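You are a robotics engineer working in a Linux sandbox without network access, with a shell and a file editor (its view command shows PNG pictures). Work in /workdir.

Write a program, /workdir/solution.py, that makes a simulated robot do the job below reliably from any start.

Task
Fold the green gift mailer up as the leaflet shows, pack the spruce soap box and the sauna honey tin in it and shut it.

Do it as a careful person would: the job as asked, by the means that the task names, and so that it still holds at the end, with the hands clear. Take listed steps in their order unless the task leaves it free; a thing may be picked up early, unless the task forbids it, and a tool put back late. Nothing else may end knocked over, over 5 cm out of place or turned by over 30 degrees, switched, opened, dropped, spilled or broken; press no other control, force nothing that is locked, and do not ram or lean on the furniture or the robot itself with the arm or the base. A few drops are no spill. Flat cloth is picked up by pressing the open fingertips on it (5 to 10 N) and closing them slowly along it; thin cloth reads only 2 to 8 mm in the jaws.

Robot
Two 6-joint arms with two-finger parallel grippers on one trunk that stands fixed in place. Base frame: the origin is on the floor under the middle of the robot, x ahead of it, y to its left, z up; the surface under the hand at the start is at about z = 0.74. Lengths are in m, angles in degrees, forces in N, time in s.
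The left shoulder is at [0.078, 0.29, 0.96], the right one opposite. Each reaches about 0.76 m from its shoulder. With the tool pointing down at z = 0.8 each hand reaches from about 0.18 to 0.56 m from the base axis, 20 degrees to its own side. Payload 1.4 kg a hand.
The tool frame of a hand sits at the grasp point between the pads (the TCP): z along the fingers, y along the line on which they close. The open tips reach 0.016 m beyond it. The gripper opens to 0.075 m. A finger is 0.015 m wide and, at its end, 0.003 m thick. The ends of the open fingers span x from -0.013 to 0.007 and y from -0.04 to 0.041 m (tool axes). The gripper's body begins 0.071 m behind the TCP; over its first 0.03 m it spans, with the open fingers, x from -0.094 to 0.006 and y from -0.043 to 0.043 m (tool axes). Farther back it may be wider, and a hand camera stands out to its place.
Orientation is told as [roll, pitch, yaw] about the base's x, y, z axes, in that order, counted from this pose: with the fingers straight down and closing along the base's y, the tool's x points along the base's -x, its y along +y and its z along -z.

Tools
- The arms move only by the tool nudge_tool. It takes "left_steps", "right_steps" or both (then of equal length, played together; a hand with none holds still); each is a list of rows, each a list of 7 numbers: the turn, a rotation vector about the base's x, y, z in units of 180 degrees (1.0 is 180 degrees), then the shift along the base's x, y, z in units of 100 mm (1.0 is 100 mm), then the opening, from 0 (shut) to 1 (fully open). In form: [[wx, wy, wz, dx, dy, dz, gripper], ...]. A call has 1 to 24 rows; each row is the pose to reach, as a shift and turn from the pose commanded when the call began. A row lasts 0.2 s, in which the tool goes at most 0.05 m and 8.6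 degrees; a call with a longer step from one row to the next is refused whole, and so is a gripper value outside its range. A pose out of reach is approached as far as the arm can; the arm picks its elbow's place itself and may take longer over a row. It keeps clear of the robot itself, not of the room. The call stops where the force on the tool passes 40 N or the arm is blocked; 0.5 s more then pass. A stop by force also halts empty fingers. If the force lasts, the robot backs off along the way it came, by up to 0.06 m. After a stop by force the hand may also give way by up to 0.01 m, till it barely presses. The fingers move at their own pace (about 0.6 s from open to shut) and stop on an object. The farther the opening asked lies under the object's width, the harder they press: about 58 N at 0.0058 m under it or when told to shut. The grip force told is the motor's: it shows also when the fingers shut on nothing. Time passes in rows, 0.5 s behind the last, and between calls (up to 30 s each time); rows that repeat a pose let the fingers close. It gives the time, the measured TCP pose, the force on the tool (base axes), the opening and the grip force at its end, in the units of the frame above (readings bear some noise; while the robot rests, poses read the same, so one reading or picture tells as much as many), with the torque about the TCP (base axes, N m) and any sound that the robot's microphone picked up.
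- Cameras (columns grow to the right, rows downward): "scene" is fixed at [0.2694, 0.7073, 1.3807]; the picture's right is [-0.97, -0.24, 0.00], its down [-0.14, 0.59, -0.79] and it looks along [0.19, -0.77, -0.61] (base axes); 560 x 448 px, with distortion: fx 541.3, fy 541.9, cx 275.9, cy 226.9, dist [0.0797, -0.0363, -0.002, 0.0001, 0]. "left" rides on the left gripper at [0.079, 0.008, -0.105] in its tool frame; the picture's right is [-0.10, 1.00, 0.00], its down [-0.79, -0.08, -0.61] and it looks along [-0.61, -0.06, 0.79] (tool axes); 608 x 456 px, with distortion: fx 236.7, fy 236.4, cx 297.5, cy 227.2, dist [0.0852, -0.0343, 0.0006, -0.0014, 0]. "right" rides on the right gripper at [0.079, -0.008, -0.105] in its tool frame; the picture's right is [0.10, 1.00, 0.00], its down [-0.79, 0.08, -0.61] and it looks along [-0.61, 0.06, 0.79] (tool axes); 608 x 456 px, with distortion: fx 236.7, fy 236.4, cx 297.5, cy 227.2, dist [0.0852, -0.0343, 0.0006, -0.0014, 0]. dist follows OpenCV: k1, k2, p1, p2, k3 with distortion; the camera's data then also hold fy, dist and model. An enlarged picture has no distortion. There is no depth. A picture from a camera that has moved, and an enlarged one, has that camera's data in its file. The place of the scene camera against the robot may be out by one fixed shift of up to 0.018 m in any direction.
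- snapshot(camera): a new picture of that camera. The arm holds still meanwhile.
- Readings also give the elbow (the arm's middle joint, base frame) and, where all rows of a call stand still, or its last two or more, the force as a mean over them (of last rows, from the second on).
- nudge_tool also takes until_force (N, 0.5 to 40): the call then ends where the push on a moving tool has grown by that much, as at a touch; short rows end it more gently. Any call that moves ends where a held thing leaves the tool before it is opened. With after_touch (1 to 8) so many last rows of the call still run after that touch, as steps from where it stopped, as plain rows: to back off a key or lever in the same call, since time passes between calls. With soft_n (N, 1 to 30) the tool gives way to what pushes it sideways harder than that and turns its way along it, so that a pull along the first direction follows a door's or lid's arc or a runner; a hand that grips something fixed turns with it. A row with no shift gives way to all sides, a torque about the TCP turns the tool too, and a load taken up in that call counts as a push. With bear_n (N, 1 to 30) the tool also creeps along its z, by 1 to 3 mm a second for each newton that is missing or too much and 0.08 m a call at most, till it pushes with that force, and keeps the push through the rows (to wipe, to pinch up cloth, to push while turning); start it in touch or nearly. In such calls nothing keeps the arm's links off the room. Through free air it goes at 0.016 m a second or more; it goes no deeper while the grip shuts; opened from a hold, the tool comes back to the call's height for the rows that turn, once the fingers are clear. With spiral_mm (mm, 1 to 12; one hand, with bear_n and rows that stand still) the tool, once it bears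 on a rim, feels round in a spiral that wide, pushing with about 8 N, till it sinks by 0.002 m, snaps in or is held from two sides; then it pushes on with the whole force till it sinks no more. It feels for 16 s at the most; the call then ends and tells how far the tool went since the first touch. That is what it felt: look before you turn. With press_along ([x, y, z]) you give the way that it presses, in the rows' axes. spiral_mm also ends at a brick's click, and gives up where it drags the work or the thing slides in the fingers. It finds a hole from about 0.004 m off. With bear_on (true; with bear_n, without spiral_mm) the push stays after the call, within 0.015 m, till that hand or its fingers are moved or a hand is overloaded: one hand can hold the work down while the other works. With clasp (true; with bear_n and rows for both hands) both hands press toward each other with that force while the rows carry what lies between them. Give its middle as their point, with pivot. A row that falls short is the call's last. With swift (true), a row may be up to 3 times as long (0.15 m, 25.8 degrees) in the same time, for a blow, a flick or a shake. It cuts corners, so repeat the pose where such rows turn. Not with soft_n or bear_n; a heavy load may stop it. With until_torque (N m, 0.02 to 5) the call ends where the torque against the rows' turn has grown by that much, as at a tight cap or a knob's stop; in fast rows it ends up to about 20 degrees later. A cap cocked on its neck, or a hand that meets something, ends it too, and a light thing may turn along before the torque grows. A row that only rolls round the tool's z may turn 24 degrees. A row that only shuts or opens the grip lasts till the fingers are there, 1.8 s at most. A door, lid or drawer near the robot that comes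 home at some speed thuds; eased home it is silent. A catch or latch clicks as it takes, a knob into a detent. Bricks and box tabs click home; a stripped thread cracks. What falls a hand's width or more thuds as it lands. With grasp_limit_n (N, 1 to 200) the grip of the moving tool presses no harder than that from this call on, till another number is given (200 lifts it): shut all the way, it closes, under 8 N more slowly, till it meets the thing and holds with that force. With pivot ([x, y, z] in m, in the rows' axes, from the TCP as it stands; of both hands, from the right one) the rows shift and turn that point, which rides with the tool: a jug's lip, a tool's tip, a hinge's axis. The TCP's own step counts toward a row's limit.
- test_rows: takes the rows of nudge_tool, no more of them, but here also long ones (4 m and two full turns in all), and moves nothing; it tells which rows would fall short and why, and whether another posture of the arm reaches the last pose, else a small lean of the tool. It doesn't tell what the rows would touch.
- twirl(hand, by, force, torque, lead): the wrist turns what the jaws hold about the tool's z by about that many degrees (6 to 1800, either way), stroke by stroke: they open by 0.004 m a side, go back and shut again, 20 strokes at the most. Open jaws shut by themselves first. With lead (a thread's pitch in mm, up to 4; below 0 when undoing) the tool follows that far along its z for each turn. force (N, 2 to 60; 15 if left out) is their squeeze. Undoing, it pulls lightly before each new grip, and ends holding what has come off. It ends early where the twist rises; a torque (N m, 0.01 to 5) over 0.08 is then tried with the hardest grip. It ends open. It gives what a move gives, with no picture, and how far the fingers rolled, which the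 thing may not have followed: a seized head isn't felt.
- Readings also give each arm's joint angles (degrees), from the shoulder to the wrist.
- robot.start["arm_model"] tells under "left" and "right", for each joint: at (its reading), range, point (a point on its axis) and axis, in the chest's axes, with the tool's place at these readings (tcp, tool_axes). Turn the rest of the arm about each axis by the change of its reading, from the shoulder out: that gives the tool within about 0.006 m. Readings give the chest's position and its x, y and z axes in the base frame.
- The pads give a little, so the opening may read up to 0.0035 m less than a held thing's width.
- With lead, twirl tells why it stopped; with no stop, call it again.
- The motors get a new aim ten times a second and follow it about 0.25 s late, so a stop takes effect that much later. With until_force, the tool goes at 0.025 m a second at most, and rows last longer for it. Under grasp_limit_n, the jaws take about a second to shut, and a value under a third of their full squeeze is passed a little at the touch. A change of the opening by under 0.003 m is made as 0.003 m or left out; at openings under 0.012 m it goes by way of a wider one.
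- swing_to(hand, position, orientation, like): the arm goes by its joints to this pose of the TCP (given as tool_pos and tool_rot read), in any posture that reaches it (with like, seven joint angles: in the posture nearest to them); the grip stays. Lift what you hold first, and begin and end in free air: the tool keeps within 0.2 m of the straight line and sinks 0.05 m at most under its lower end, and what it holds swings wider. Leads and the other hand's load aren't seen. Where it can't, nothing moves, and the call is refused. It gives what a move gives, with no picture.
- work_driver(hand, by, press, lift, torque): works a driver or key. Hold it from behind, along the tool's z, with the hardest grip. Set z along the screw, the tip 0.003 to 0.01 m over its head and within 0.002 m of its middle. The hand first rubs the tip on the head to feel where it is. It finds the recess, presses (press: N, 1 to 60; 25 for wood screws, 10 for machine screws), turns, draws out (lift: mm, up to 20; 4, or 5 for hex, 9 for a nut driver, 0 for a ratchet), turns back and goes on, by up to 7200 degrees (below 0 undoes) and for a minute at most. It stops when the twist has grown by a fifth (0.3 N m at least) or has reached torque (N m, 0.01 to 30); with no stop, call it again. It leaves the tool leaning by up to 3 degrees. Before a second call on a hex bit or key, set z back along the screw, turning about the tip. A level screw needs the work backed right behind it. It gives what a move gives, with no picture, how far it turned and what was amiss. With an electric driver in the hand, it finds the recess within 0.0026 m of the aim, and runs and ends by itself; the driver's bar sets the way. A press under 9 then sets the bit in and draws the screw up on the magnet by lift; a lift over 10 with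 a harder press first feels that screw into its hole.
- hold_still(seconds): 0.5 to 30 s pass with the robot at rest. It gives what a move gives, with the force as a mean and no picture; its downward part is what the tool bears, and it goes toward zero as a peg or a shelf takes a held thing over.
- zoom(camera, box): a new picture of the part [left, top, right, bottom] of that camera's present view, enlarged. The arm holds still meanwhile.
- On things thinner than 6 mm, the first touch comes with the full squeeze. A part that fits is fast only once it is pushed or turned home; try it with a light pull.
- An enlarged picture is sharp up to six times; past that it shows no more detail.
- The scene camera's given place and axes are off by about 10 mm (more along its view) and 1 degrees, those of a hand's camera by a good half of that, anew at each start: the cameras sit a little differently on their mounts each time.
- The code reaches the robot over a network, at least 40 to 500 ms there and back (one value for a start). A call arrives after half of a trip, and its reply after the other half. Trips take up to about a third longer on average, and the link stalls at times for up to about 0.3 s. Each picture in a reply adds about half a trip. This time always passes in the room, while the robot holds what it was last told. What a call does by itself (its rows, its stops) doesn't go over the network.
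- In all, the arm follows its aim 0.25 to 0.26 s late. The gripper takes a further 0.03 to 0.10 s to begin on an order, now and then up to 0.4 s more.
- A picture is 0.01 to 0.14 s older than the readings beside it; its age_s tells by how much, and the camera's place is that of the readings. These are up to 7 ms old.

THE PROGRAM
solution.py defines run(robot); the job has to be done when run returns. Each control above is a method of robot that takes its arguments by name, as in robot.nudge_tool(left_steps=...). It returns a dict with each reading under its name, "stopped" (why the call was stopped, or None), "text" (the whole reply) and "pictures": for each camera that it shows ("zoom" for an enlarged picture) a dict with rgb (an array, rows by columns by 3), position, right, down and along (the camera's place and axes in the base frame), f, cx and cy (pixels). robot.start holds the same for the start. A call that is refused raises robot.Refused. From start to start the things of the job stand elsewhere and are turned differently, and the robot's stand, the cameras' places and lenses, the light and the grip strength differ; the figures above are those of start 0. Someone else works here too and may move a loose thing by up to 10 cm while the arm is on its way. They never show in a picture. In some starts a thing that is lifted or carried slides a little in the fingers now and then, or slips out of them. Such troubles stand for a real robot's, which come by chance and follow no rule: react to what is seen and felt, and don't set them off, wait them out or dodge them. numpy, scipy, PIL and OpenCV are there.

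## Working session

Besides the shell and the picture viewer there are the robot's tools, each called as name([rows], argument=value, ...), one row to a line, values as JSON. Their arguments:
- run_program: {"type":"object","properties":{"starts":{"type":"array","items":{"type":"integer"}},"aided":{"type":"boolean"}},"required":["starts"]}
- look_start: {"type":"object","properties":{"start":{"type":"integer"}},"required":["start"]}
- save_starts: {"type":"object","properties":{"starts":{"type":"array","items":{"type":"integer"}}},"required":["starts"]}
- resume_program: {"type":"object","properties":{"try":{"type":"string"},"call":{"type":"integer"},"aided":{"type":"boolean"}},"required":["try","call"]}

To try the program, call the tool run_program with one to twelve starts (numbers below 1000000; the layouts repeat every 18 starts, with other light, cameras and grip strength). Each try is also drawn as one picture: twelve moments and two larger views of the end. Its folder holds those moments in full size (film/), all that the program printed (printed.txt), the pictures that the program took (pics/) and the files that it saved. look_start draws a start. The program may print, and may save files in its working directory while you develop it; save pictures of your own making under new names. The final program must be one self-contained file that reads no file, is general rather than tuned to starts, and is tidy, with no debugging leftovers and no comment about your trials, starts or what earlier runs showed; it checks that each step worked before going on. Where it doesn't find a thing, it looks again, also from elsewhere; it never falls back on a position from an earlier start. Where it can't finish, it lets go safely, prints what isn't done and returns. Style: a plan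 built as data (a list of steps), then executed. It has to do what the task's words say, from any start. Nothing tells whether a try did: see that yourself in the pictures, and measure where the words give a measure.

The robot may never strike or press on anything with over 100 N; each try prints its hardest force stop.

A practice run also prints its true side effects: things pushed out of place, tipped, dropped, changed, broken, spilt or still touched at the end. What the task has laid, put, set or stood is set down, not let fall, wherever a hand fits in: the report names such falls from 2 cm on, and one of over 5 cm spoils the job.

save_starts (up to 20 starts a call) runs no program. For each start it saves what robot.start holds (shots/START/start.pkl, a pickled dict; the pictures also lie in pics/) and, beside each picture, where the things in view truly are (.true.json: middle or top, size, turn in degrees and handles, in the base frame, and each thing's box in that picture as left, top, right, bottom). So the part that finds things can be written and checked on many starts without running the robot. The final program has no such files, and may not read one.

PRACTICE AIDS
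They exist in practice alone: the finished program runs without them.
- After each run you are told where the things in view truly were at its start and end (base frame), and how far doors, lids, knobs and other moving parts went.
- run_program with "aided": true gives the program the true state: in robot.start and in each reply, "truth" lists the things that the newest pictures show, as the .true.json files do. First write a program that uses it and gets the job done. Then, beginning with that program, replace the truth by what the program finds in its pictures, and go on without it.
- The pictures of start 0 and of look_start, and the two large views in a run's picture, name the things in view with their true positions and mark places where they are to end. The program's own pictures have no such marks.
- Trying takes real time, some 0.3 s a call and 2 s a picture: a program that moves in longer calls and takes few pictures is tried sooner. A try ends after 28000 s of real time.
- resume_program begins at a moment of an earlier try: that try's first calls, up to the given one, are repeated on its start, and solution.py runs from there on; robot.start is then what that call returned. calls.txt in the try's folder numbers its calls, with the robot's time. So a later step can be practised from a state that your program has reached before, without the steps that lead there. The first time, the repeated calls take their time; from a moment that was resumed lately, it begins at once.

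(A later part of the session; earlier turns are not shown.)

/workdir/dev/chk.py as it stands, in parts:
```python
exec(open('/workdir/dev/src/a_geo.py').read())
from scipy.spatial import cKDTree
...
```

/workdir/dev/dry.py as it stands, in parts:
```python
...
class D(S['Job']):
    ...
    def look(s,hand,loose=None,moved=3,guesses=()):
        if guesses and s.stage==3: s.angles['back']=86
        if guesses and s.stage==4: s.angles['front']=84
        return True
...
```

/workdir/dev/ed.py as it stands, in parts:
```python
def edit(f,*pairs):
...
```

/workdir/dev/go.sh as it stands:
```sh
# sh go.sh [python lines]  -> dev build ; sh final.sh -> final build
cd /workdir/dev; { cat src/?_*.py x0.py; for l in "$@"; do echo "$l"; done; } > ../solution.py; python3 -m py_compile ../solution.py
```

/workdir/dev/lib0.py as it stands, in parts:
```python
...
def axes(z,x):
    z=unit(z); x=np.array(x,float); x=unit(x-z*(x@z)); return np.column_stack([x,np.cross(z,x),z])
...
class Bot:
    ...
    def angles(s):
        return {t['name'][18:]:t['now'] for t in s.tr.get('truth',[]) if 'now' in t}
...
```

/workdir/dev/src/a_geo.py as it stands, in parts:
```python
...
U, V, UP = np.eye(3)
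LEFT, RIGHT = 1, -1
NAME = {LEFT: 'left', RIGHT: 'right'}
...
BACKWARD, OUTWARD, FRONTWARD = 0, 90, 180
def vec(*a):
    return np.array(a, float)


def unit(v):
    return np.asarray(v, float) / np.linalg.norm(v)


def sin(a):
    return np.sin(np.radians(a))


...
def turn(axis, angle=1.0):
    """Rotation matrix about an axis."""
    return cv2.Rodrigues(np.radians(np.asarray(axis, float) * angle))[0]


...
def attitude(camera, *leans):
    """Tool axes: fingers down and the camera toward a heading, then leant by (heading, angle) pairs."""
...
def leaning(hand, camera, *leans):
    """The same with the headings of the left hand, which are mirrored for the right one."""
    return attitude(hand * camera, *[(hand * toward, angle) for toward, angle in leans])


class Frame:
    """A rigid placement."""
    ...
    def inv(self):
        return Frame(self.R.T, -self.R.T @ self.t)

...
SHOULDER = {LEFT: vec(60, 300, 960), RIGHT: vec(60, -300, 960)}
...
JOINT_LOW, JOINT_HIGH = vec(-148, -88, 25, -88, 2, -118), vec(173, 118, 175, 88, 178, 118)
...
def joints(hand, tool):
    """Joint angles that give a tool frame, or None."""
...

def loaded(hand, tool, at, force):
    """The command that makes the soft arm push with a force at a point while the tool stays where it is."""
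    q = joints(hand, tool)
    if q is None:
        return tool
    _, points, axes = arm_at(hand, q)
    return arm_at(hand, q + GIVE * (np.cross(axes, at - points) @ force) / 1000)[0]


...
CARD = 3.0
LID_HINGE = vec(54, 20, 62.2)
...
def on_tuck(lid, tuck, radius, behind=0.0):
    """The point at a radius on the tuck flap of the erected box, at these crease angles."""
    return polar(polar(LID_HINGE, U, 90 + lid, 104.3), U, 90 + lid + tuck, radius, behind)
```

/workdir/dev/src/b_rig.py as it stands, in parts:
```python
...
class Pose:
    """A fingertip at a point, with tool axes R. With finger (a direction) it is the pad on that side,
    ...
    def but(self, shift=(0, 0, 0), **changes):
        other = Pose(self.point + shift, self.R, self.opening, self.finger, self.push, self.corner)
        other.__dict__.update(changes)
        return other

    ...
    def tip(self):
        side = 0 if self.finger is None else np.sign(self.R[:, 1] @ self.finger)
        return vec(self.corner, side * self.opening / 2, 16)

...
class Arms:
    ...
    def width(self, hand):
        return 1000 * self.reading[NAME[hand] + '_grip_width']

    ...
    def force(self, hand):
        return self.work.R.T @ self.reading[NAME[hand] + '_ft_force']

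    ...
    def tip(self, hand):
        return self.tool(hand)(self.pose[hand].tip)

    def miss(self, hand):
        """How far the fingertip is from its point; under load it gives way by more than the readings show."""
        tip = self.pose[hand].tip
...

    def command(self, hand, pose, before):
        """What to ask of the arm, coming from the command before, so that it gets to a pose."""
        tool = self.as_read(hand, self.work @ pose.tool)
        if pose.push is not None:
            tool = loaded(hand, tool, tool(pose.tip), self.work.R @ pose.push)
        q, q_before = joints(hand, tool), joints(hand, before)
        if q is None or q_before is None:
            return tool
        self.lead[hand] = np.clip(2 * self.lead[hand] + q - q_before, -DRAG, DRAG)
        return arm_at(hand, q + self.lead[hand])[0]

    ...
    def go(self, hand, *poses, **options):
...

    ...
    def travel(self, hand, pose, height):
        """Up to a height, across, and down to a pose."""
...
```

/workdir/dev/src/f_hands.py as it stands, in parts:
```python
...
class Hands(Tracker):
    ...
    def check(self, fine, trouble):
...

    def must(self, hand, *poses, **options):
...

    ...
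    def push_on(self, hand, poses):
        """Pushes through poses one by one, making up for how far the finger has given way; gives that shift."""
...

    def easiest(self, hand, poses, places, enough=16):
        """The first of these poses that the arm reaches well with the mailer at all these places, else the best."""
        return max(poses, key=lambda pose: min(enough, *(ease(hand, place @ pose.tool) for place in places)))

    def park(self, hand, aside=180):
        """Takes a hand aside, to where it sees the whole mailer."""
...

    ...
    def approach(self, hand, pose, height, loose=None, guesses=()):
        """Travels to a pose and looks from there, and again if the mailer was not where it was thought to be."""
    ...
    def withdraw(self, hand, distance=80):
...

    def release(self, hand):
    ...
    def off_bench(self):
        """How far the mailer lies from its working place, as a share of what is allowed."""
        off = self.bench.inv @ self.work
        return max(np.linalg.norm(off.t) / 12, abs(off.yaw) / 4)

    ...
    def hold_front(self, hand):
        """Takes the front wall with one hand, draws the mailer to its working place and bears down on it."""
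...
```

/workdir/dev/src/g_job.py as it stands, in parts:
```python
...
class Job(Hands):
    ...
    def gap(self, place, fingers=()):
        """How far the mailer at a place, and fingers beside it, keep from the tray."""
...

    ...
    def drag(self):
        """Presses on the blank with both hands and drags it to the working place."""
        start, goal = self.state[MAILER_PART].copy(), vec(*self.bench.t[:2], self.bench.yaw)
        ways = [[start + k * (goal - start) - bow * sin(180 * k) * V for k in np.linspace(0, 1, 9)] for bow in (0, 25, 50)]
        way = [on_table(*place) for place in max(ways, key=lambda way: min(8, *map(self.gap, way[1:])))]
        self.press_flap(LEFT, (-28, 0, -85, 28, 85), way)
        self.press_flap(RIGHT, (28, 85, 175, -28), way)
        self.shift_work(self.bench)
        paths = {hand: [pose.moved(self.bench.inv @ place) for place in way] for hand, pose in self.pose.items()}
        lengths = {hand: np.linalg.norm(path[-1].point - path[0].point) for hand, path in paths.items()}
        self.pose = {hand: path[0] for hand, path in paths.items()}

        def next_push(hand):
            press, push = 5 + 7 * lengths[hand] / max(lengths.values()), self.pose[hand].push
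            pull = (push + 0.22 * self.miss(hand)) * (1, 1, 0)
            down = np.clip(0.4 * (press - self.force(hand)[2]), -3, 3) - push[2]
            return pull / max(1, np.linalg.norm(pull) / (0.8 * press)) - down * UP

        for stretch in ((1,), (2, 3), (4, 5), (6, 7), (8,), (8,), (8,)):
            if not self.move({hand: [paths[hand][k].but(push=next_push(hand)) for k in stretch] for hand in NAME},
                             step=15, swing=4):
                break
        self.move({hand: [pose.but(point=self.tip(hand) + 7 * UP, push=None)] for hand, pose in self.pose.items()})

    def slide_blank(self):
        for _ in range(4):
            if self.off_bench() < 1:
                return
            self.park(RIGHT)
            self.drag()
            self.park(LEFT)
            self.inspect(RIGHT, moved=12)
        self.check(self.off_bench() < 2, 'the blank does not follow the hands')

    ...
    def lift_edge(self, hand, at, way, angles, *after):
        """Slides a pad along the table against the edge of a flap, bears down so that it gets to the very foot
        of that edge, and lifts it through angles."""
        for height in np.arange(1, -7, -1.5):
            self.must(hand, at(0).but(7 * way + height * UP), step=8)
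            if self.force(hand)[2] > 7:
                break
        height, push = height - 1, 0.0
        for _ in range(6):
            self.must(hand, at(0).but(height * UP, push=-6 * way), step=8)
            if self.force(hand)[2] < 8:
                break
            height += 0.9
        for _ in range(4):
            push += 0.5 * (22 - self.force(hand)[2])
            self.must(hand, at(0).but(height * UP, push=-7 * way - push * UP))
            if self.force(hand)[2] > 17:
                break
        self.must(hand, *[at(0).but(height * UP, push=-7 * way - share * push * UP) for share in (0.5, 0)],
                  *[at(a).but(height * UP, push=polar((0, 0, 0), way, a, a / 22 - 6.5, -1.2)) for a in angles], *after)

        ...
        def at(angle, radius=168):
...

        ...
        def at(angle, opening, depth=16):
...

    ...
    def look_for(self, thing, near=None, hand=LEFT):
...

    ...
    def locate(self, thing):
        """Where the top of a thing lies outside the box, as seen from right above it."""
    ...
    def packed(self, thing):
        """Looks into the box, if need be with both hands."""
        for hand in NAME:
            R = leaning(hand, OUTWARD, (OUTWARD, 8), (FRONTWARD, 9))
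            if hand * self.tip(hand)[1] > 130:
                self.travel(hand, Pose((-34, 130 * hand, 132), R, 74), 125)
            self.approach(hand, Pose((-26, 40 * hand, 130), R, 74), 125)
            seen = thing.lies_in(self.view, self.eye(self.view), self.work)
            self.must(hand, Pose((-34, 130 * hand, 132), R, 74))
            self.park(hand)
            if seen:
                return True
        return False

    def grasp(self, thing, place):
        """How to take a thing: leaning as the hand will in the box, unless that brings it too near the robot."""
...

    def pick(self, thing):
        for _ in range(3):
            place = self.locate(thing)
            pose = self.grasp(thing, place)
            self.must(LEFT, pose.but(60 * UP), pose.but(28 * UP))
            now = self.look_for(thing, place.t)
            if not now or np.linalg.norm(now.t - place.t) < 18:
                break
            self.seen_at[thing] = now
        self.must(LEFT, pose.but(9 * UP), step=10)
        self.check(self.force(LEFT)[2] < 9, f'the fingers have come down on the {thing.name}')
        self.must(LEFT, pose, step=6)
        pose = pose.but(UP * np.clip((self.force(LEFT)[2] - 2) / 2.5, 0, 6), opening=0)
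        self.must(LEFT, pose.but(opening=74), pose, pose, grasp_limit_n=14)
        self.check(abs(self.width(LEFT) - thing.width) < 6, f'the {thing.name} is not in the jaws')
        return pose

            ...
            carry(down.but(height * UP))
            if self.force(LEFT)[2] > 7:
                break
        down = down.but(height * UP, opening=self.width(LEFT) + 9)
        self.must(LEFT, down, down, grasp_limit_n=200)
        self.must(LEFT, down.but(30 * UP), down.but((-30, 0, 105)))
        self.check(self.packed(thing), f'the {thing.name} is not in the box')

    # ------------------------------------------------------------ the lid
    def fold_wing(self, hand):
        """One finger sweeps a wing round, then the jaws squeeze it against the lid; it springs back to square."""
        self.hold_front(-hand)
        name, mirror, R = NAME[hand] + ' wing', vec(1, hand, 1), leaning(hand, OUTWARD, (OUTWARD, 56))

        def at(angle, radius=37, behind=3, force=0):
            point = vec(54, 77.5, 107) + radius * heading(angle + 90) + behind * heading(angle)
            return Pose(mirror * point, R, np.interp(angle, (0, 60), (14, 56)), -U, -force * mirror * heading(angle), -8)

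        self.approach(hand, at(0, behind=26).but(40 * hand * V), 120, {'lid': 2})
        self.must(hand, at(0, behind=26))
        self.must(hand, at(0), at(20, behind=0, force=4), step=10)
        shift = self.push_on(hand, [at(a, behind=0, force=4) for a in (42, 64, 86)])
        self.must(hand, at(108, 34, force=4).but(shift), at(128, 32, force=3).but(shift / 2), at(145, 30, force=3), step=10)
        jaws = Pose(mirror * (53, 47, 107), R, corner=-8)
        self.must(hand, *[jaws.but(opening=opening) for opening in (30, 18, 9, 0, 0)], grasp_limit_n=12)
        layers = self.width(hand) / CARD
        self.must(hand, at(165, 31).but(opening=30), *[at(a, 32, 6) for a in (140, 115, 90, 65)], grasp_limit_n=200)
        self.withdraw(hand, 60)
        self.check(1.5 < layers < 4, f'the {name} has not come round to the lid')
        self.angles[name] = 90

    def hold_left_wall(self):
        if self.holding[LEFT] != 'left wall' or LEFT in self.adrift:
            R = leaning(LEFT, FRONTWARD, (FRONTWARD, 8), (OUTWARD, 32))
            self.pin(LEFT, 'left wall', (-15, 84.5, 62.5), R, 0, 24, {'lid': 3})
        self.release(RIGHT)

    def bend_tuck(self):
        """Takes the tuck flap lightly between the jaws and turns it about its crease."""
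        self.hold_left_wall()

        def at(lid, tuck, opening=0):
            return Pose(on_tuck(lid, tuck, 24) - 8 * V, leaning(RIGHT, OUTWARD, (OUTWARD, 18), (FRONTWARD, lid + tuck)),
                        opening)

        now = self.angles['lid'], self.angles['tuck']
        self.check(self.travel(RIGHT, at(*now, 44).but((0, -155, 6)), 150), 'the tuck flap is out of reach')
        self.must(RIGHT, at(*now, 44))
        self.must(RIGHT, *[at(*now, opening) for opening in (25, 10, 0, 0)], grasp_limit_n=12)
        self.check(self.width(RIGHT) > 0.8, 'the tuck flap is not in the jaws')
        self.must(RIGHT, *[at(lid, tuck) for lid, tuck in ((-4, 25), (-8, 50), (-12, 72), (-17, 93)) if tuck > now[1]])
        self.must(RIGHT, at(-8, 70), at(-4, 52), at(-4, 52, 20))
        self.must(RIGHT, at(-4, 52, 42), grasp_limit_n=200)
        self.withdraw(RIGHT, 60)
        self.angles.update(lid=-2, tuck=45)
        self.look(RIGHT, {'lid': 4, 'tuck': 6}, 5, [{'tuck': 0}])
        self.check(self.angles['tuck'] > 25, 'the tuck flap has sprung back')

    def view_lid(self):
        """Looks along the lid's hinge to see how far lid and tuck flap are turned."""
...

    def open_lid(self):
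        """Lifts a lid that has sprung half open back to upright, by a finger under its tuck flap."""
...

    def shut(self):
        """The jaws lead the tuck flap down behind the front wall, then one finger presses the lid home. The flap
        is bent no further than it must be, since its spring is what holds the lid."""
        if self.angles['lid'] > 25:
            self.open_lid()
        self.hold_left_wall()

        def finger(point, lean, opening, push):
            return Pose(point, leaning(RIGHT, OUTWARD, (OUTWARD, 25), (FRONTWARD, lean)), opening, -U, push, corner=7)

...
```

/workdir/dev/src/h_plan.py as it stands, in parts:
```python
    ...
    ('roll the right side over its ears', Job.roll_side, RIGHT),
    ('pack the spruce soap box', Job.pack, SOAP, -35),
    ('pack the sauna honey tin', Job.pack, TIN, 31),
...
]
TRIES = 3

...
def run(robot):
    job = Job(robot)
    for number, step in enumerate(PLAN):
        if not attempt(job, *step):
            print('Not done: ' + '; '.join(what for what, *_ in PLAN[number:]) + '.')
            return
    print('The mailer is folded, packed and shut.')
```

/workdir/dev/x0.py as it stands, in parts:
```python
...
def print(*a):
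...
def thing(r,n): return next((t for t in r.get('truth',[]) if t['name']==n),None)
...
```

```bash
cd /workdir/dev && cat ed.py; grep -h -E "^[0-9]+ pick<pack.* g[3-6][0-9]/" ../runs/08[14]*/log.txt | sed -E 's/.* (F[^ ]+) (g[^ ]+).*/\1 \2/' | tr '\n' ';'; cat src/d_track.py
```

```text
def edit(f,*pairs):
    s=open('/workdir/dev/src/'+f).read()
    for p in pairs:
        if len(p)==2:
            assert s.count(p[0])==1,(s.count(p[0]),p[0]); s=s.replace(*p)
        else:
            i=s.index(p[0]); j=s.index(p[1],i) if p[1] else len(s); s=s[:i]+p[2]+s[j:]
    open('/workdir/dev/src/'+f,'w').write(s)
F-1,0,1 g50/14.6;F0,0,0 g53/12.9;F2,-1,0 g50/15.3;F2,0,0 g52/12.8;F1,0,0 g50/13.3;F-2,-1,3 g53/15.9;F2,0,0 g50/14.2;F-1,1,0 g52/14.8;F-4,0,0 g50/15.0;F1,0,2 g52/14.1;F0,0,2 g54/13.1;F3,0,0 g50/12.5;F-2,1,0 g52/12.9;F-3,1,1 g50/14.9;F3,-1,6 g53/9.5;F-5,0,2 g50/16.7;F-3,0,0 g52/12.6;F2,-1,0 g50/15.4;F1,0,1 g51/15.8;F3,0,4 g50/14.4;F0,0,3 g52/11.4;F1,0,0 g52/12.4;F0,0,2 g52/12.7;F-1,1,1 g50/14.0;F-1,-1,2 g52/12.0;F-2,0,6 g55/10.5;F-4,2,4 g57/12.0;F-1,0,0 g50/13.5;F2,-1,0 g52/13.7;F2,-1,0 g50/14.0;F1,0,0 g52/15.7;F-2,1,1 g50/14.0;F1,0,1 g52/14.1;F0,0,1 g50/14.0;F0,-1,1 g52/13.6;F3,1,3 g50/14.2;F-1,-1,2 g53/12.5;

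# ---------------------------------------------------------------- knowing where the hands and the mailer are
ARM_DOUBT = vec(1, 1.8, 1.8, 2.5, 2, 4, 0.5, 0.5, 0.8, 0.8, 1.5)     # joint zeros, tool tilt, tool shift
LOOK_DOUBT = vec(1.6, 1.6, 1.3, 0.35, 0.35, 0.3)                     # what these leave unexplained
ARM_PART = {LEFT: slice(0, 11), RIGHT: slice(11, 22)}
MAILER_PART = slice(22, 25)
TIP = vec(0, 0, 16)


def sag(hand, q):
    tool, points, axes = arm_at(hand, q)
    masses = ((0.8, tool((-30, 0, -100)), 6), (0.5, points[4], 4), (1.0, points[2:4].mean(0), 3),
              (1.2, points[1:3].mean(0), 2))
    return SAG * sum(-9.81e-3 * m * np.cross(axes, c - points)[:, 2] * (np.arange(6) < n) for m, c, n in masses)


def nudged(tool, by):
    """A tool frame shifted, and turned about its tip."""
    R = turn(by[3:]) @ tool.R
    return Frame(R, tool(TIP) + by[:3] - R @ TIP)


def true_tool(hand, q, errors, rest):
    """Where the tool is at the joint angles q (with their sag), given the arm's errors."""
    return nudged(arm_at(hand, q + errors[:6])[0] @ Frame(turn(vec(*errors[6:8], 0)), errors[8:]), rest)


class Tracker(Arms):
    """Arms that learn their own errors, the mailer's place and its creases from the hands' pictures."""

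    def __init__(self, robot):
        super().__init__(robot)
        self.state = np.zeros(25)
        self.doubt = np.diag(np.r_[ARM_DOUBT, ARM_DOUBT, 0, 0, 0] ** 2)
        self.rest = {h: np.zeros(6) for h in NAME}
        self.mount = {h: self.read(h).inv @ View(robot.start['pictures'][NAME[h]]).camera for h in NAME}
        self.mount_errors = {h: [] for h in NAME}
        self.angles, self.view, self.share = dict.fromkeys(PANELS, 0.0), None, 0.0

    def as_true(self, hand, tool):
        q = joints(hand, tool)
        if q is None:
            return tool
        return true_tool(hand, q + sag(hand, q), self.state[ARM_PART[hand]], self.rest[hand])

    def as_read(self, hand, tool):
        errors = self.state[ARM_PART[hand]]
        q = joints(hand, nudged(tool, -self.rest[hand]) @ Frame(turn(vec(*errors[6:8], 0)), errors[8:]).inv)
        return tool if q is None else arm_at(hand, q - errors[:6] - sag(hand, q))[0]

    def picture(self, hand):
        """A new view from a hand, with the joint angles at which it was taken."""
        view = View(self.robot.snapshot(camera=NAME[hand])['pictures'][NAME[hand]])
        view.hand = hand
        view.q = joints(hand, view.camera @ self.mount[hand].inv)
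        if view.q is None:
            raise Trouble(f'the {NAME[hand]} arm is stretched too far to tell where it looks')
        view.q = view.q + sag(hand, view.q)
        if self.width(hand) > 55:
            error = mount_error(view, self.mount[hand], self.width(hand))
            self.mount_errors[hand] += [] if error is None else [error]
        return view

    def eye(self, view, state=None, rest=None):
        """Where the camera of a view truly was."""
        hand, errors = view.hand, self.mount_errors[view.hand]
        mount = remounted(self.mount[hand], np.median(errors, 0)) if errors else self.mount[hand]
        state, rest = self.state if state is None else state, self.rest[hand] if rest is None else rest
        return true_tool(hand, view.q, state[ARM_PART[hand]], rest) @ mount

    def fit(self, view, place, angles, loose, moved):
        """Fits the mailer's rim in a view, beginning at a place and crease angles. loose tells how unsure
        the angles are and moved how unsure the place is. Gives the share of the rim that fits, and the result."""
        prior = np.r_[self.state[:22], place, np.zeros(6), [angles.get(name, 0.0) for name in loose]]
        doubt = np.diag(np.r_[np.zeros(22), moved, moved, moved / 2, LOOK_DOUBT, list(loose.values())] ** 2)
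        doubt[:25, :25] += self.doubt
        root = np.linalg.inv(np.linalg.cholesky(doubt))

        def unpack(x):
            return self.eye(view, x, x[25:31]).inv @ on_table(*x[MAILER_PART]), {**angles, **dict(zip(loose, x[31:]))}

        used = np.r_[ARM_PART[view.hand], 22:len(prior)]
        x, information = prior.copy(), root.T @ root
        for reach in (28, 20, 14, 9, 6, 4, 3):
            seen, now = unpack(x)
            points, owners, pixels, normals, tried = match_rim(view, seen, now, reach)
            if len(points) < 25:
                return 0.0, None
            shape = placed(points, owners, now)

            def misses(seen, shape):
                return np.sum((view.project(seen(shape)) - pixels) * normals, 1)

            base, slopes = misses(seen, shape), np.zeros((len(points), len(x)))
            for k in used:
                other, bent = unpack(x + 0.05 * (np.arange(len(x)) == k))
                slopes[:, k] = (misses(other, placed(points, owners, bent) if k > 30 else shape) - base) / 0.05
            change = np.zeros(len(x))
            for _ in range(6):
                weights = 1 / (1 + ((base + slopes @ change) / (reach / 4)) ** 2) / max(1.5, reach / 2) ** 2
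                information = root.T @ root + slopes.T @ (slopes * weights[:, None])
                change = np.linalg.solve(information, root.T @ root @ (prior - x) - slopes.T @ (weights * base))
            x += change
        share = np.sum(np.abs(base + slopes @ change) < 1.5) / max(tried, 40)
        return share, (x, np.linalg.inv(information), unpack(x)[1])

    def accept(self, view, result):
        x, doubt, self.angles = result
        self.state, self.doubt, self.rest[view.hand] = x[:25], doubt[:25, :25], x[25:31]
        self.work = on_table(*x[MAILER_PART])

    def search(self, view, seeds, angles):
        """The place at which the mailer covers the green of a view best."""
        eye, shape = self.eye(view).inv, outlines(angles)

        def climb(place, steps):
            best = view.cover(eye @ on_table(*place), shape)
            for step in steps:
                for _ in range(6):
                    tries = [place + way * step * vec(1, 1, 0.4) for way in np.vstack([np.eye(3), -np.eye(3)])]
                    scores = [view.cover(eye @ on_table(*p), shape) for p in tries]
                    if max(scores) <= best:
                        break
                    best, place = max(scores), tries[int(np.argmax(scores))]
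            return best, tuple(place)

        rough = sorted((climb(np.asarray(seed, float), (40, 20)) for seed in seeds), reverse=True)
        return np.array(max(climb(np.array(place), (10, 5, 2.5)) for _, place in rough[:3])[1])

    def look(self, hand, loose=None, moved=3.0, guesses=()):
        """Takes a picture and brings the mailer's place up to date, and the angles of the loose creases (each
        with how unsure it is), beginning at the guess that suits the picture best. Tells whether it was found."""
        self.view = view = self.picture(hand)
        place, loose = self.state[MAILER_PART], loose or {}
        angles = max(({**self.angles, **guess} for guess in [*guesses, {}]),
                     key=lambda angles: view.cover(self.eye(view).inv @ self.work, outlines(angles)))
        share, result = self.fit(view, place, angles, loose, moved) if moved < 50 else (0.0, None)
        if share < 0.7:
            turns = range(-30, 31, 30) if moved < 150 else range(-180, 180, 30)
            seeds = [place + (dx, dy, a) for dx, dy in ((0, 0), (70, 0), (-70, 0), (0, 70), (0, -70)) for a in turns]
            again = self.fit(view, self.search(view, seeds, angles), angles, loose, 25.0)
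            share, result = again if again[0] > max(share + 0.1, 0.65) else (share, result)
        elif np.abs((result[0][MAILER_PART] - place) * (1, 1, 2)).max() > 3 * max(moved, 2):
            again = self.fit(view, result[0][MAILER_PART], angles, loose, 25.0)
            share, result = again if again[0] > share - 0.03 else (share, result)
        self.share = share
        if share > 0.5:
            self.accept(view, result)
        return share > 0.5

    def stands_out(self, name, *others):
        """Whether the last picture shows green beyond the mailer, where a flap would be at one of these angles."""
        seen = self.eye(self.view).inv @ self.work
        beyond = cv2.dilate(silhouette(self.view, seen, self.angles), np.ones((13, 13))) == 0
        patches = [self.view.greenness[beyond & (silhouette(self.view, seen, {**self.angles, name: angle}) > 0)]
                   for angle in others]
        return any(len(patch) > 100 and np.mean(patch > 0.13) > 0.7 for patch in patches)

    def shift_work(self, frame):
        """Takes note that the hands are moving the mailer to a place."""
        self.work, self.state[MAILER_PART] = frame, (*frame.t[:2], frame.yaw)
        self.doubt[MAILER_PART, MAILER_PART] += np.diag([10.0, 10, 5]) ** 2
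```

```bash
cd /workdir/dev && cp -r src src_084 && cat > e1.py <<'E'
from ed import edit
edit('a_geo.py',('''def loaded(hand''','''def within_reach(hand, tool, tip):
    """A tool frame, leant about its tip toward the shoulder where the wrist would not bend so far."""
    toward = np.cross(UP, unit((SHOULDER[hand] - tool.t) * (1, 1, 0)))
    for _ in range(30):
        q = joints(hand, tool)
        if q is not None and q[3] < JOINT_HIGH[3]:
            break
        R = turn(toward, 1) @ tool.R
        tool = Frame(R, tool(tip) - R @ tip)
    return tool


def loaded(hand'''))
edit('b_rig.py',('''            tool = loaded(hand, tool, tool(pose.tip), self.work.R @ pose.push)
''','''            tool = loaded(hand, tool, tool(pose.tip), self.work.R @ pose.push)
        tool = within_reach(hand, tool, pose.tip)
'''))
edit('f_hands.py',('''    def easiest(''','''    def touch_down(self, hand, pose, heights, **options):
        """Lowers a hand over a pose through heights till it bears on something; gives that height."""
        for height in heights:
            self.must(hand, pose.but(height * UP), step=8, **options)
            if self.force(hand)[2] > 7:
                break
        return height

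    def easiest('''),
('''        return max(np.linalg.norm(off.t) / 12, abs(off.yaw) / 4)''','''        return max(np.linalg.norm(off.t / (12, 12 if off.t[1] > 0 else 18, 1)), abs(off.yaw) / 4)'''))
edit('g_job.py',
('''        for height in np.arange(1, -7, -1.5):''','''        for _ in range(6):''','''        height, push = self.touch_down(hand, at(0).but(7 * way), np.arange(1, -7, -1.5)) - 1, 0.0
'''),
('''        ways = [[start + k''','''        way = [on_table''','''        goal -= V * next((aside for aside in (0, 15, 30) if self.gap(goal + (0, -aside, (start - goal)[2] / 3)) > 4), 45)
        ways = [[start + k * (goal - start) - bow * sin(180 * k) * V for k in np.linspace(0, 1, 9)] for bow in (0, 25, 50)]
'''),
('''        for _ in range(4):
            if self.off_bench() < 1:''','''        for allowed in (1, 1.1, 1.3, 1.6):
            if self.off_bench() < allowed:'''),
('''    def pick(self, thing):''','''    # ------------------------------------------------------------ the lid''','''    def by_rim(self, pose):
        """Whether the jaws might close on the rim of the tray."""
        pads = (self.tray.inv @ self.work @ pose.tool)([(0, y, 16) for y in (-40, -28, 28, 40)])
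        return np.abs((np.abs(pads[:, :2]) - (107, 62)).max(1)).min() < 10

    def pick(self, thing):
        """Takes a thing; gives the hand's pose, and where the thing's middle is in the tool's axes."""
        for _ in range(3):
            place = self.locate(thing)
            pose = self.grasp(thing, place)
            self.must(LEFT, pose.but(60 * UP), pose.but(28 * UP))
            now = self.look_for(thing, place.t)
            if not now or np.linalg.norm(now.t - place.t) < 18:
                break
            self.seen_at[thing] = now
        top = self.work.inv(place.t)
        if self.tray and self.by_rim(pose):
            probe = pose.but(point=top, opening=8)
            self.must(LEFT, probe.but(16 * UP), probe.but(16 * UP))
            felt = self.touch_down(LEFT, probe, np.arange(9, -9, -1.5))
            pose = pose.but(UP * (top[2] + felt - 7.5 - pose.point[2]))
            top = top + UP * (felt + 2 - 7.5 * abs(pose.R[2, 0]))
            self.must(LEFT, probe.but(16 * UP), pose.but(22 * UP), pose.but(22 * UP))
        self.must(LEFT, pose.but(6 * UP), step=10)
        self.check(self.force(LEFT)[2] < 9, f'the fingers have come down on the {thing.name}')
        self.must(LEFT, pose, step=6)
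        pose = pose.but(UP * np.clip((self.force(LEFT)[2] - 2) / 2.5, 0, 6), opening=0)
        self.must(LEFT, pose.but(opening=74), pose, pose, grasp_limit_n=14)
        self.check(-6 < self.width(LEFT) - thing.width < 2, f'the {thing.name} is not in the jaws')
        return pose, pose.tool.inv(top - thing.height / 2 * UP)

    def pack(self, thing, u, v):
        """Carries a thing to a place in the box, leaning clear of the lid and of the nearer side wall."""
        self.park(RIGHT, 250)
        self.release(LEFT)
        if thing in self.over_box and self.packed(thing):
            return
        taken, middle = self.pick(thing)
        down = Pose((0, 0, 0), attitude(FRONTWARD, (FRONTWARD, 29), (-np.sign(v) * OUTWARD, 9)))
        down = down.but((0, v, CARD + thing.height / 2 + 2) - down.tool(middle))

        def carry(*poses, **options):
            self.check(self.go(LEFT, *poses, carrying=True, **options) and self.width(LEFT) > thing.width - 8,
                       f'the {thing.name} has left the jaws')

        carry(taken.but(36 * UP), down.but((-24, 175 - v, 38)), down.but((-24, 125 - v, 86)))
        self.look(LEFT)
        self.over_box.add(thing)
        carry(down.but((-14, 0, 88)))
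        self.look(LEFT)
        carry(down.but((2, 0, 60)), down.but((3, 0, 38)), down.but((u, 0, 26)), step=15)
        down = down.but((u, 0, min(6, self.touch_down(LEFT, down.but(u * U), (18, 10, 4, 0)))))
        self.must(LEFT, self.pose[LEFT], down, step=4, grasp_limit_n=4)
        down = down.but(opening=thing.width + 8)
        self.must(LEFT, down, down, grasp_limit_n=200)
        self.must(LEFT, down.but(30 * UP), down.but((-30, 0, 105)))
        self.check(self.packed(thing), f'the {thing.name} is not in the box')

'''),
('''            point = vec(54, 77.5, 107) + radius''','''            point = vec(54 - 45 * sin(self.angles['lid']), 77.5, 107) + radius'''),
('''120, {'lid': 2})''','''120, {'lid': 4})'''),
('''        jaws = Pose(mirror * (53, 47, 107), R, corner=-8)
        self.must(hand, *[jaws.but(opening=opening) for opening in (30, 18, 9, 0, 0)], grasp_limit_n=12)
''','''        jaws = Pose(mirror * (53 - 30 * sin(self.angles['lid']), 47, 107), R, corner=-8)
        self.must(hand, *[jaws.but(opening=opening) for opening in (30, 18, 9, 0, 0)], grasp_limit_n=12)
        if self.width(hand) > 4 * CARD:
            self.must(hand, *[jaws] * 6, grasp_limit_n=20)
'''),
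('''        if self.holding[LEFT] != 'left wall' or LEFT in self.adrift:
''','''        if self.holding[LEFT] != 'left wall' or LEFT in self.adrift:
            if self.off_bench() > 2 and self.angles['lid'] < 25:
                self.hold_front(RIGHT)
'''),
('''        self.check(self.travel(RIGHT, at(*now, 44).but((0, -155, 6)), 150), 'the tuck flap is out of reach')
        self.must(RIGHT, at(*now, 44))
        self.must(RIGHT, *[at(*now, opening) for opening in (25, 10, 0, 0)], grasp_limit_n=12)
''','''        self.must(RIGHT, at(*now, 70).but(-90 * V), at(*now, 70))
        self.check(np.linalg.norm(self.miss(RIGHT)) < 20, 'the fingers have met the tuck flap')
        self.must(RIGHT, *[at(*now, opening) for opening in (45, 25, 10, 0, 0)], grasp_limit_n=12)
'''),
('''        now = self.angles['lid'], self.angles['tuck']
''','''        self.approach(RIGHT, at(0, 0, 70).but((0, -140, -20)), 150, {'lid': 4, 'tuck': 3})
        now = self.angles['lid'], self.angles['tuck']
'''),
)
edit('h_plan.py',('SOAP, -35','SOAP, 12, -35'),('TIN, 31','TIN, -2, 31'))
E
python3 e1.py && sh go.sh && cat dry.py | head -60
```

```text
"""dry run: python3 dry.py x y yaw [extra] -> joint/platform/guard clearances per step; import for region scans"""
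import sys,glob,os
os.chdir('/workdir/dev'); exec(open('chk.py').read()); S={}; exec(''.join(open(f).read() for f in sorted(glob.glob('src/?_*.py'))),S)
_ld=S['loaded']; S['loaded']=lambda h,t,at,F:(FJ.append(joint_room(h,_ld(h,t,at,F))),t)[1]; FJ=[]
class D(S['Job']):
    def __init__(s,robot):
        S['Arms'].__init__(s,robot); s.state=np.zeros(25); s.doubt=np.eye(25); s.state[22:]=robot.m; s.bench=s.work=S['on_table'](*robot.m); s.angles=dict.fromkeys(PANELS,0.); s.holding=dict.fromkeys(NAME); s.tray=None; s.seen_at={}; s.over_box=set()
    as_true=as_read=lambda s,h,t:t
    def check(s,*a): pass
    def look(s,hand,loose=None,moved=3,guesses=()):
        if guesses and s.stage==3: s.angles['back']=86
        if guesses and s.stage==4: s.angles['front']=84
        return True
    def look_for(s,*a,**k): return None
    def stands_out(s,*a): return False
    def locate(s,th): return S['on_table'](400,200,0,762)
    view=None; over_box=set(); eye=lambda s,v:None
S['Thing'].lies_in=lambda *a:True
class Fake:
    Refused=KeyError
    def __init__(s,x,y,yaw,card=False):
        s.T={1:Frame(attitude(110,(110,8)),(340,60,916)),-1:Frame(attitude(-125,(-125,8)),(370,-330,916))}; s.g={1:75,-1:75}; s.t=0; s.m=(x,y,yaw); s.start=s.rd(); s.seen={}; s.card=card
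    def rd(s):
        r={'text':'','stopped':None,'clock':s.t}
        for h,n in NAME.items():
            r[n+'_tool_pos']=s.T[h].t/1000; r[n+'_tool_rot']=Rotation.from_matrix(s.T[h].R@np.diag([-1.,1,-1])).as_euler('xyz',degrees=True)
            r[n+'_grip_width']=s.g[h]/1000; r[n+'_grip_force']=99
            f=sys._getframe()
            while f and f.f_code.co_name!='pin': f=f.f_back
            r[n+'_ft_force']=np.array([0,0,f.f_locals['force'] if f else 7.5 if 'lift_edge' in str([x.function for x in __import__('inspect').stack(0)[:8]]) else 6.])
        return r
    def nudge_tool(s,**kw):
        T0=dict(s.T); os=[]; f=sys._getframe(); fr=[]
        while f:
            if f.f_code.co_filename=='<string>' and f.f_code.co_name not in('play','move','go','must','travel','carry'): fr.append(f'{f.f_code.co_name}:{f.f_lineno}')
            f=f.f_back
        A=s.job; M=Frame(A.work.R,A.work.t)
        for i in range(len(kw.get('left_steps') or kw.get('right_steps'))):
            for h,n in NAME.items():
                if n+'_steps' in kw: r=np.array(kw[n+'_steps'][i]); s.T[h]=Frame(turn(r[:3],180)@T0[h].R,T0[h].t+100*r[3:6]); s.g[h]=75*r[6]
            o=check(M,(M.inv@s.T[1],s.g[1]),(M.inv@s.T[-1],s.g[-1]),A.angles if s.card else None,tuple(PANELS)); s.t+=.2
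            if FJ: o['jload']=min(FJ); FJ.clear()
            os.append(o)
        s.t+=.7; key=(A.stage,'<'.join(fr[:3])); s.seen[key]=worst(os+[s.seen.get(key,{})])
        return s.rd()
def dry(m,card=False,steps=range(2,18)):
    R=Fake(*m,card); R.job=b=D(R)
    for k,(w,f,*a) in enumerate(p for p in S['PLAN'] if p[1] is not S['Job'].choose_bench):
        if k in steps: b.stage=k; f(b,*a)
    return R
if __name__=='__main__':
    R=dry(list(map(float,sys.argv[1:4])),len(sys.argv)>5); lim=float(sys.argv[4]) if len(sys.argv)>4 else 0
    for k,o in R.seen.items():
        b=' '.join(f'{n}={v:.0f}' for n,v in o.items() if v<NEED[n[0]]+lim)
        if b: print(*k,b)
    print('time',round(R.t))
```

```bash
cd /workdir/dev && cat > e2.py <<'E'
from ed import edit
edit('g_job.py',
('''    def shut(self):''',None,'''    def lid_finger(self, point, lean, opening, push=None):
        return Pose(point, leaning(RIGHT, OUTWARD, (OUTWARD, 25), (FRONTWARD, lean)), opening, -U, push, corner=7)

    def lead_tuck(self):
        """The jaws lead the tuck flap down behind the front wall. The flap is bent no further than it must be,
        since its spring is what holds the lid."""
        def at(lid, tuck, behind=2):
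            lean = np.interp(lid + tuck / 2, (22, 80, 108, 122), (10, 27, 22, 31))
            push = np.interp(lid, (40, 56), (2.5, 0.5)) * (behind < 5) * unit(LID_HINGE - on_tuck(lid, tuck, 35))
            return self.lid_finger(on_tuck(lid, tuck, 35, behind), lean, 39, push)

        lid, tuck = self.angles['lid'], self.angles['tuck']
        if self.tip(RIGHT)[1] < -100:
            self.must(RIGHT, at(lid, tuck, 46).but(-150 * V))
        self.must(RIGHT, at(lid, tuck, 46), at(lid, tuck, 13))
        self.must(RIGHT, at(lid + 3, tuck + 4), *[at(*both) for both in ((8, 64), (16, 78), (25, 92), (33, 102))], step=10)
        self.push_on(RIGHT, [at(*both) for both in ((39, 106), (44, 109), (49, 111), (53, 112), (57, 112), (60, 111),
                                                     (63, 110), (66, 108), (69, 106))])

    def shut(self):
        """Leads the tuck flap in, unless it is in already, and presses the lid home with the flank of a finger."""
        if 25 < self.angles['lid'] < 70:
            self.open_lid()
        if self.angles['lid'] < 70:
            self.hold_left_wall()
            self.lead_tuck()
        else:
            self.travel(RIGHT, self.lid_finger((-56, LID_HINGE[1], 100), 35, 42), 125)
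        for u, height, force in ((-56, 71, 1), (-64, 72, 2), (-66, 58, 3), (-66, 44, 5), (-66, 40, 9)):
            self.must(RIGHT, self.lid_finger((u, LID_HINGE[1], height), 35, 42, -force * UP), step=10)
        self.withdraw(RIGHT)
        self.angles.update(lid=90, tuck=90)
        self.park(LEFT, 230)
        self.must(RIGHT, self.pose[RIGHT].but(point=vec(-90, -130, 120)))
        self.view_lid()
        self.check(self.angles['lid'] > 85, 'the lid has not stayed shut')
'''))
edit('h_plan.py',('TRIES = 3','TRIES = 4'),
('''            print('Not done''','''            for hand in NAME:
                job.park(hand, 230)
            print('Not done'''))
E
python3 e2.py && sh go.sh && python3 dry.py 386 -70 -8 2>&1 | tail -12
```

```text
10 stand_outer:1241<roll_side:1294 tL=25
10 settle:815<stand_outer:1242<roll_side:1294 tL=22
10 settle:821<stand_outer:1242<roll_side:1294 tL=21
10 stand_outer:1243<roll_side:1294 tL=25
12 pick:1380<pack:1394 tL=11
12 pick:1382<pack:1394 tL=5
12 pick:1384<pack:1394 tL=8
13 pick:1380<pack:1394 tL=11
13 pick:1382<pack:1394 tL=5
13 pick:1384<pack:1394 tL=8
16 bend_tuck:1462 hh=15
time 416
```

```bash
cd /workdir/dev && sed -n 1462p ../solution.py | cut -c1-140; grep -n -E "NEED|'t'|f't" chk.py | cut -c1-220
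```

```text
        self.must(RIGHT, *[at(lid, tuck) for lid, tuck in ((-4, 25), (-8, 50), (-12, 72), (-17, 93)) if tuck > now[1]])
66:        if len(Q): o['t'+n]=Q[:,2].min()
70:NEED={'t':32,'j':6,'p':15,'c':10,'g':22,'h':18}
71:def slack(o): return min((v-NEED[k[0]])*(2 if k[0]=='j' else 1) for k,v in o.items())
72:def fmt(o): return ' '.join(f'{k}={v:.0f}' for k,v in o.items() if v<NEED[k[0]]+25)
```

run_program(starts=[2,6,16,0,11,12,13,22,27,32], aided=true)

```text
start 2: the program ran to its end; ended at 865 s after 513 calls; force stops 0; side effects: none; picture: runs/085_start2/film.png
truly, at the start (base frame, m): green gift mailer middle [0.302, -0.144, 0.741], turned -89.0 degrees; spruce soap box middle [0.436, 0.164, 0.753], turned 46.0 degrees; green gift mailer inside top [0.306, -0.144, 0.743], turned -89.0 degrees; sauna honey tin middle [0.374, 0.233, 0.753], turned 36.0 degrees; green gift mailer back wall middle [0.387, -0.142, 0.741], turned to -0.0 degrees (shut 90.0, open 0.0); green gift mailer right back ear middle [0.388, -0.251, 0.741], turned to 0.0 degrees (shut 90.0, open 0.0); green gift mailer right outer wall middle [0.305, -0.263, 0.741], turned to -0.0 degrees (shut 90.0, open 0.0); green gift mailer lid middle [0.469, -0.14, 0.741], turned to -0.0 degrees (shut 90.0, open 0.0); green gift mailer right wall top middle [0.306, -0.297, 0.741], turned to 0.0 degrees (shut 90.0, open 0.0); green gift mailer right lid wing middle [0.472, -0.239, 0.741], turned to 0.0 degrees (shut 90.0, open 0.0); green gift mailer front wall middle [0.218, -0.146, 0.741], turned to -0.0 degrees (shut 90.0, open 0.0); green gift mailer left back ear middle [0.382, -0.033, 0.741], turned to 0.0 degrees (shut 90.0, open 0.0); water jug middle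 [0.485, 0.72, 0.912], turned -70.0 degrees; green gift mailer left outer wall middle [0.299, -0.025, 0.741], turned to -0.0 degrees (shut 90.0, open 0.0); green gift mailer right front ear middle [0.222, -0.255, 0.741], turned to -0.0 degrees (shut 90.0, open 0.0); green gift mailer right inner wall middle [0.307, -0.33, 0.741], turned to 0.0 degrees (shut 90.0, open 0.0)
truly, at the end (base frame, m): green gift mailer middle [0.389, -0.054, 0.741], turned -99.0 degrees; spruce soap box middle [0.395, -0.09, 0.752], turned -9.0 degrees; green gift mailer inside top [0.393, -0.055, 0.743], turned -99.0 degrees; sauna honey tin middle [0.393, -0.029, 0.752], turned 33.0 degrees; green gift mailer right wall top middle [0.376, -0.139, 0.803], turned to 80.3 degrees (shut 90.0, open 0.0); green gift mailer right outer wall middle [0.375, -0.142, 0.772], turned to 89.6 degrees (shut 90.0, open 0.0); green gift mailer right lid wing middle [0.379, -0.129, 0.778], turned to 93.6 degrees (shut 90.0, open 0.0); green gift mailer right inner wall middle [0.377, -0.135, 0.774], turned to 99.0 degrees (shut 90.0, open 0.0); small order tray middle [0.406, 0.197, 0.745], turned 42.0 degrees; green gift mailer lid middle [0.39, -0.054, 0.8], turned to 91.5 degrees (shut 90.0, open 0.0); green gift mailer left wall top middle [0.403, 0.03, 0.802], turned to 94.5 degrees (shut 90.0, open 0.0); green gift mailer tuck flap middle [0.339, -0.046, 0.771], turned to 88.1 degrees (shut 90.0, open 0.0); green gift mailer front wall middle [0.336, -0.046, 0.772], turned to 89.4 degrees (shut 90.0, open 0.0); green gift mailer left outer wall middle [0.403, 0.033, 0.772], turned to 89.6 degrees (shut 90.0, open 0.0); green gift mailer back wall middle [0.442, -0.063, 0.772], turned to 91.0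 degrees (shut 90.0, open 0.0); green gift mailer left inner wall middle [0.402, 0.026, 0.772], turned to 84.8 degrees (shut 90.0, open 0.0)
truly, parts that move: green gift mailer back wall turns from 90 (shut) to 0 (open) degrees: -0 at the start, -0 to 164.7 on the way, 91 at the end; green gift mailer right back ear turns from 90 (shut) to 0 (open) degrees: 0 at the start, -78.8 to 161 on the way, 89.5 at the end; green gift mailer right outer wall turns from 90 (shut) to 0 (open) degrees: -0 at the start, -0 to 90.5 on the way, 89.6 at the end; green gift mailer lid turns from 90 (shut) to 0 (open) degrees: -0 at the start, -10.1 to 91.5 on the way, 91.5 at the end; green gift mailer right wall top turns from 90 (shut) to 0 (open) degrees: 0 at the start, -0.2 to 99.3 on the way, 80.3 at the end; green gift mailer right lid wing turns from 90 (shut) to 0 (open) degrees: 0 at the start, 0 to 172 on the way, 93.6 at the end; green gift mailer front wall turns from 90 (shut) to 0 (open) degrees: -0 at the start, -0 to 163 on the way, 89.4 at the end; green gift mailer left back ear turns from 90 (shut) to 0 (open) degrees: 0 at the start, -78.8 to 168.4 on the way, 89.5 at the end

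start 6: the program ran to its end; ended at 524 s after 427 calls; force stops 0; side effects: none; picture: runs/085_start6/film.png
truly, at the start (base frame, m): green gift mailer middle [0.256, -0.075, 0.741], turned -86.0 degrees; spruce soap box middle [0.312, 0.234, 0.753], turned 23.0 degrees; green gift mailer inside top [0.26, -0.075, 0.743], turned -86.0 degrees; sauna honey tin middle [0.282, 0.322, 0.753], turned 13.0 degrees; green gift mailer back wall middle [0.34, -0.069, 0.741], turned to -0.0 degrees (shut 90.0, open 0.0); green gift mailer left outer wall middle [0.247, 0.043, 0.741], turned to -0.0 degrees (shut 90.0, open 0.0); green gift mailer left back ear middle [0.33, 0.039, 0.741], turned to 0.0 degrees (shut 90.0, open 0.0); green gift mailer front wall middle [0.172, -0.082, 0.741], turned to 0.0 degrees (shut 90.0, open 0.0); green gift mailer left wall top middle [0.244, 0.077, 0.741], turned to 0.0 degrees (shut 90.0, open 0.0); green gift mailer left front ear middle [0.164, 0.027, 0.741], turned to -0.0 degrees (shut 90.0, open 0.0); small order tray middle [0.297, 0.277, 0.745], turned 19.0 degrees; green gift mailer right outer wall middle [0.265, -0.194, 0.741], turned to -0.0 degrees (shut 90.0, open 0.0); green gift mailer right back ear middle [0.347, -0.178, 0.741], turned to 0.0 degrees (shut 90.0, open 0.0); green gift mailer lid middle [0.423, -0.063, 0.741], turned to -0.0 degrees (shut 90.0, open 0.0); green gift mailer left inner wall middle [0.241, 0.11, 0.741], turned to 0.0 degrees (shut 90.0, open 0.0); green gift mailer left lid wing middle [0.415, 0.036, 0.741], turned to 0.0 degrees (shut 90.0, open 0.0)
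truly, at the end (base frame, m): green gift mailer middle [0.395, -0.067, 0.741], turned -97.0 degrees; spruce soap box middle [0.402, -0.103, 0.752], turned -6.0 degrees; green gift mailer inside top [0.399, -0.068, 0.743], turned -97.0 degrees; sauna honey tin middle [0.398, -0.035, 0.752], turned 67.0 degrees; green gift mailer right wall top middle [0.385, -0.152, 0.803], turned to 80.4 degrees (shut 90.0, open 0.0); green gift mailer right outer wall middle [0.384, -0.155, 0.772], turned to 89.6 degrees (shut 90.0, open 0.0); green gift mailer right lid wing middle [0.387, -0.144, 0.778], turned to 90.4 degrees (shut 90.0, open 0.0); green gift mailer right inner wall middle [0.385, -0.148, 0.774], turned to 98.9 degrees (shut 90.0, open 0.0); green gift mailer lid middle [0.395, -0.067, 0.8], turned to 91.5 degrees (shut 90.0, open 0.0); green gift mailer left wall top middle [0.405, 0.017, 0.802], turned to 93.2 degrees (shut 90.0, open 0.0); green gift mailer left outer wall middle [0.405, 0.02, 0.772], turned to 89.6 degrees (shut 90.0, open 0.0); green gift mailer tuck flap middle [0.344, -0.061, 0.771], turned to 88.1 degrees (shut 90.0, open 0.0); green gift mailer front wall middle [0.341, -0.061, 0.772], turned to 89.4 degrees (shut 90.0, open 0.0); green gift mailer left inner wall middle [0.404, 0.013, 0.772], turned to 86.2 degrees (shut 90.0, open 0.0); green gift mailer left lid wing middle [0.405, 0.008, 0.778], turned to 91.5 degrees (shut 90.0, open 0.0); green gift mailer back wall middle [0.448, -0.074, 0.772], turned to 91.0 degrees (shut 90.0, open 0.0)
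truly, parts that move: green gift mailer back wall turns from 90 (shut) to 0 (open) degrees: -0 at the start, -0 to 164 on the way, 91 at the end; green gift mailer left outer wall turns from 90 (shut) to 0 (open) degrees: -0 at the start, -0 to 90.7 on the way, 89.6 at the end; green gift mailer left back ear turns from 90 (shut) to 0 (open) degrees: 0 at the start, -78.8 to 161.2 on the way, 90 at the end; green gift mailer front wall turns from 90 (shut) to 0 (open) degrees: 0 at the start, 0 to 156.2 on the way, 89.4 at the end; green gift mailer left wall top turns from 90 (shut) to 0 (open) degrees: 0 at the start, -0.3 to 99.1 on the way, 93.2 at the end; green gift mailer left front ear turns from 90 (shut) to 0 (open) degrees: -0 at the start, -46.6 to 169.5 on the way, 90 at the end; green gift mailer right outer wall turns from 90 (shut) to 0 (open) degrees: -0 at the start, -0 to 90.5 on the way, 89.6 at the end; green gift mailer right back ear turns from 90 (shut) to 0 (open) degrees: 0 at the start, -78.8 to 167.9 on the way, 89.5 at the end

start 16: the program ran to its end; ended at 691 s after 601 calls; force stops 1, the hardest at 41 N; side effects: none; picture: runs/085_start16/film.png
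truly, at the start (base frame, m): green gift mailer middle [0.284, -0.105, 0.741], turned -79.0 degrees; spruce soap box middle [0.294, 0.262, 0.753], turned -99.0 degrees; green gift mailer inside top [0.287, -0.104, 0.743], turned -79.0 degrees; sauna honey tin middle [0.385, 0.24, 0.753], turned -109.0 degrees; small order tray middle [0.338, 0.251, 0.745], turned -103.0 degrees; green gift mailer front wall middle [0.201, -0.121, 0.741], turned to 0.0 degrees (shut 90.0, open 0.0); green gift mailer back wall middle [0.367, -0.089, 0.741], turned to -0.0 degrees (shut 90.0, open 0.0); green gift mailer right outer wall middle [0.306, -0.222, 0.741], turned to -0.0 degrees (shut 90.0, open 0.0); green gift mailer left inner wall middle [0.248, 0.078, 0.741], turned to 0.0 degrees (shut 90.0, open 0.0); green gift mailer left outer wall middle [0.261, 0.012, 0.741], turned to -0.0 degrees (shut 90.0, open 0.0); green gift mailer right front ear middle [0.223, -0.228, 0.741], turned to -0.0 degrees (shut 90.0, open 0.0); green gift mailer left front ear middle [0.181, -0.014, 0.741], turned to -0.0 degrees (shut 90.0, open 0.0); green gift mailer right back ear middle [0.386, -0.196, 0.741], turned to 0.0 degrees (shut 90.0, open 0.0); green gift mailer left back ear middle [0.344, 0.018, 0.741], turned to 0.0 degrees (shut 90.0, open 0.0); green gift mailer right wall top middle [0.313, -0.255, 0.741], turned to 0.0 degrees (shut 90.0, open 0.0); green gift mailer left lid wing middle [0.429, 0.025, 0.741], turned to 0.0 degrees (shut 90.0, open 0.0)
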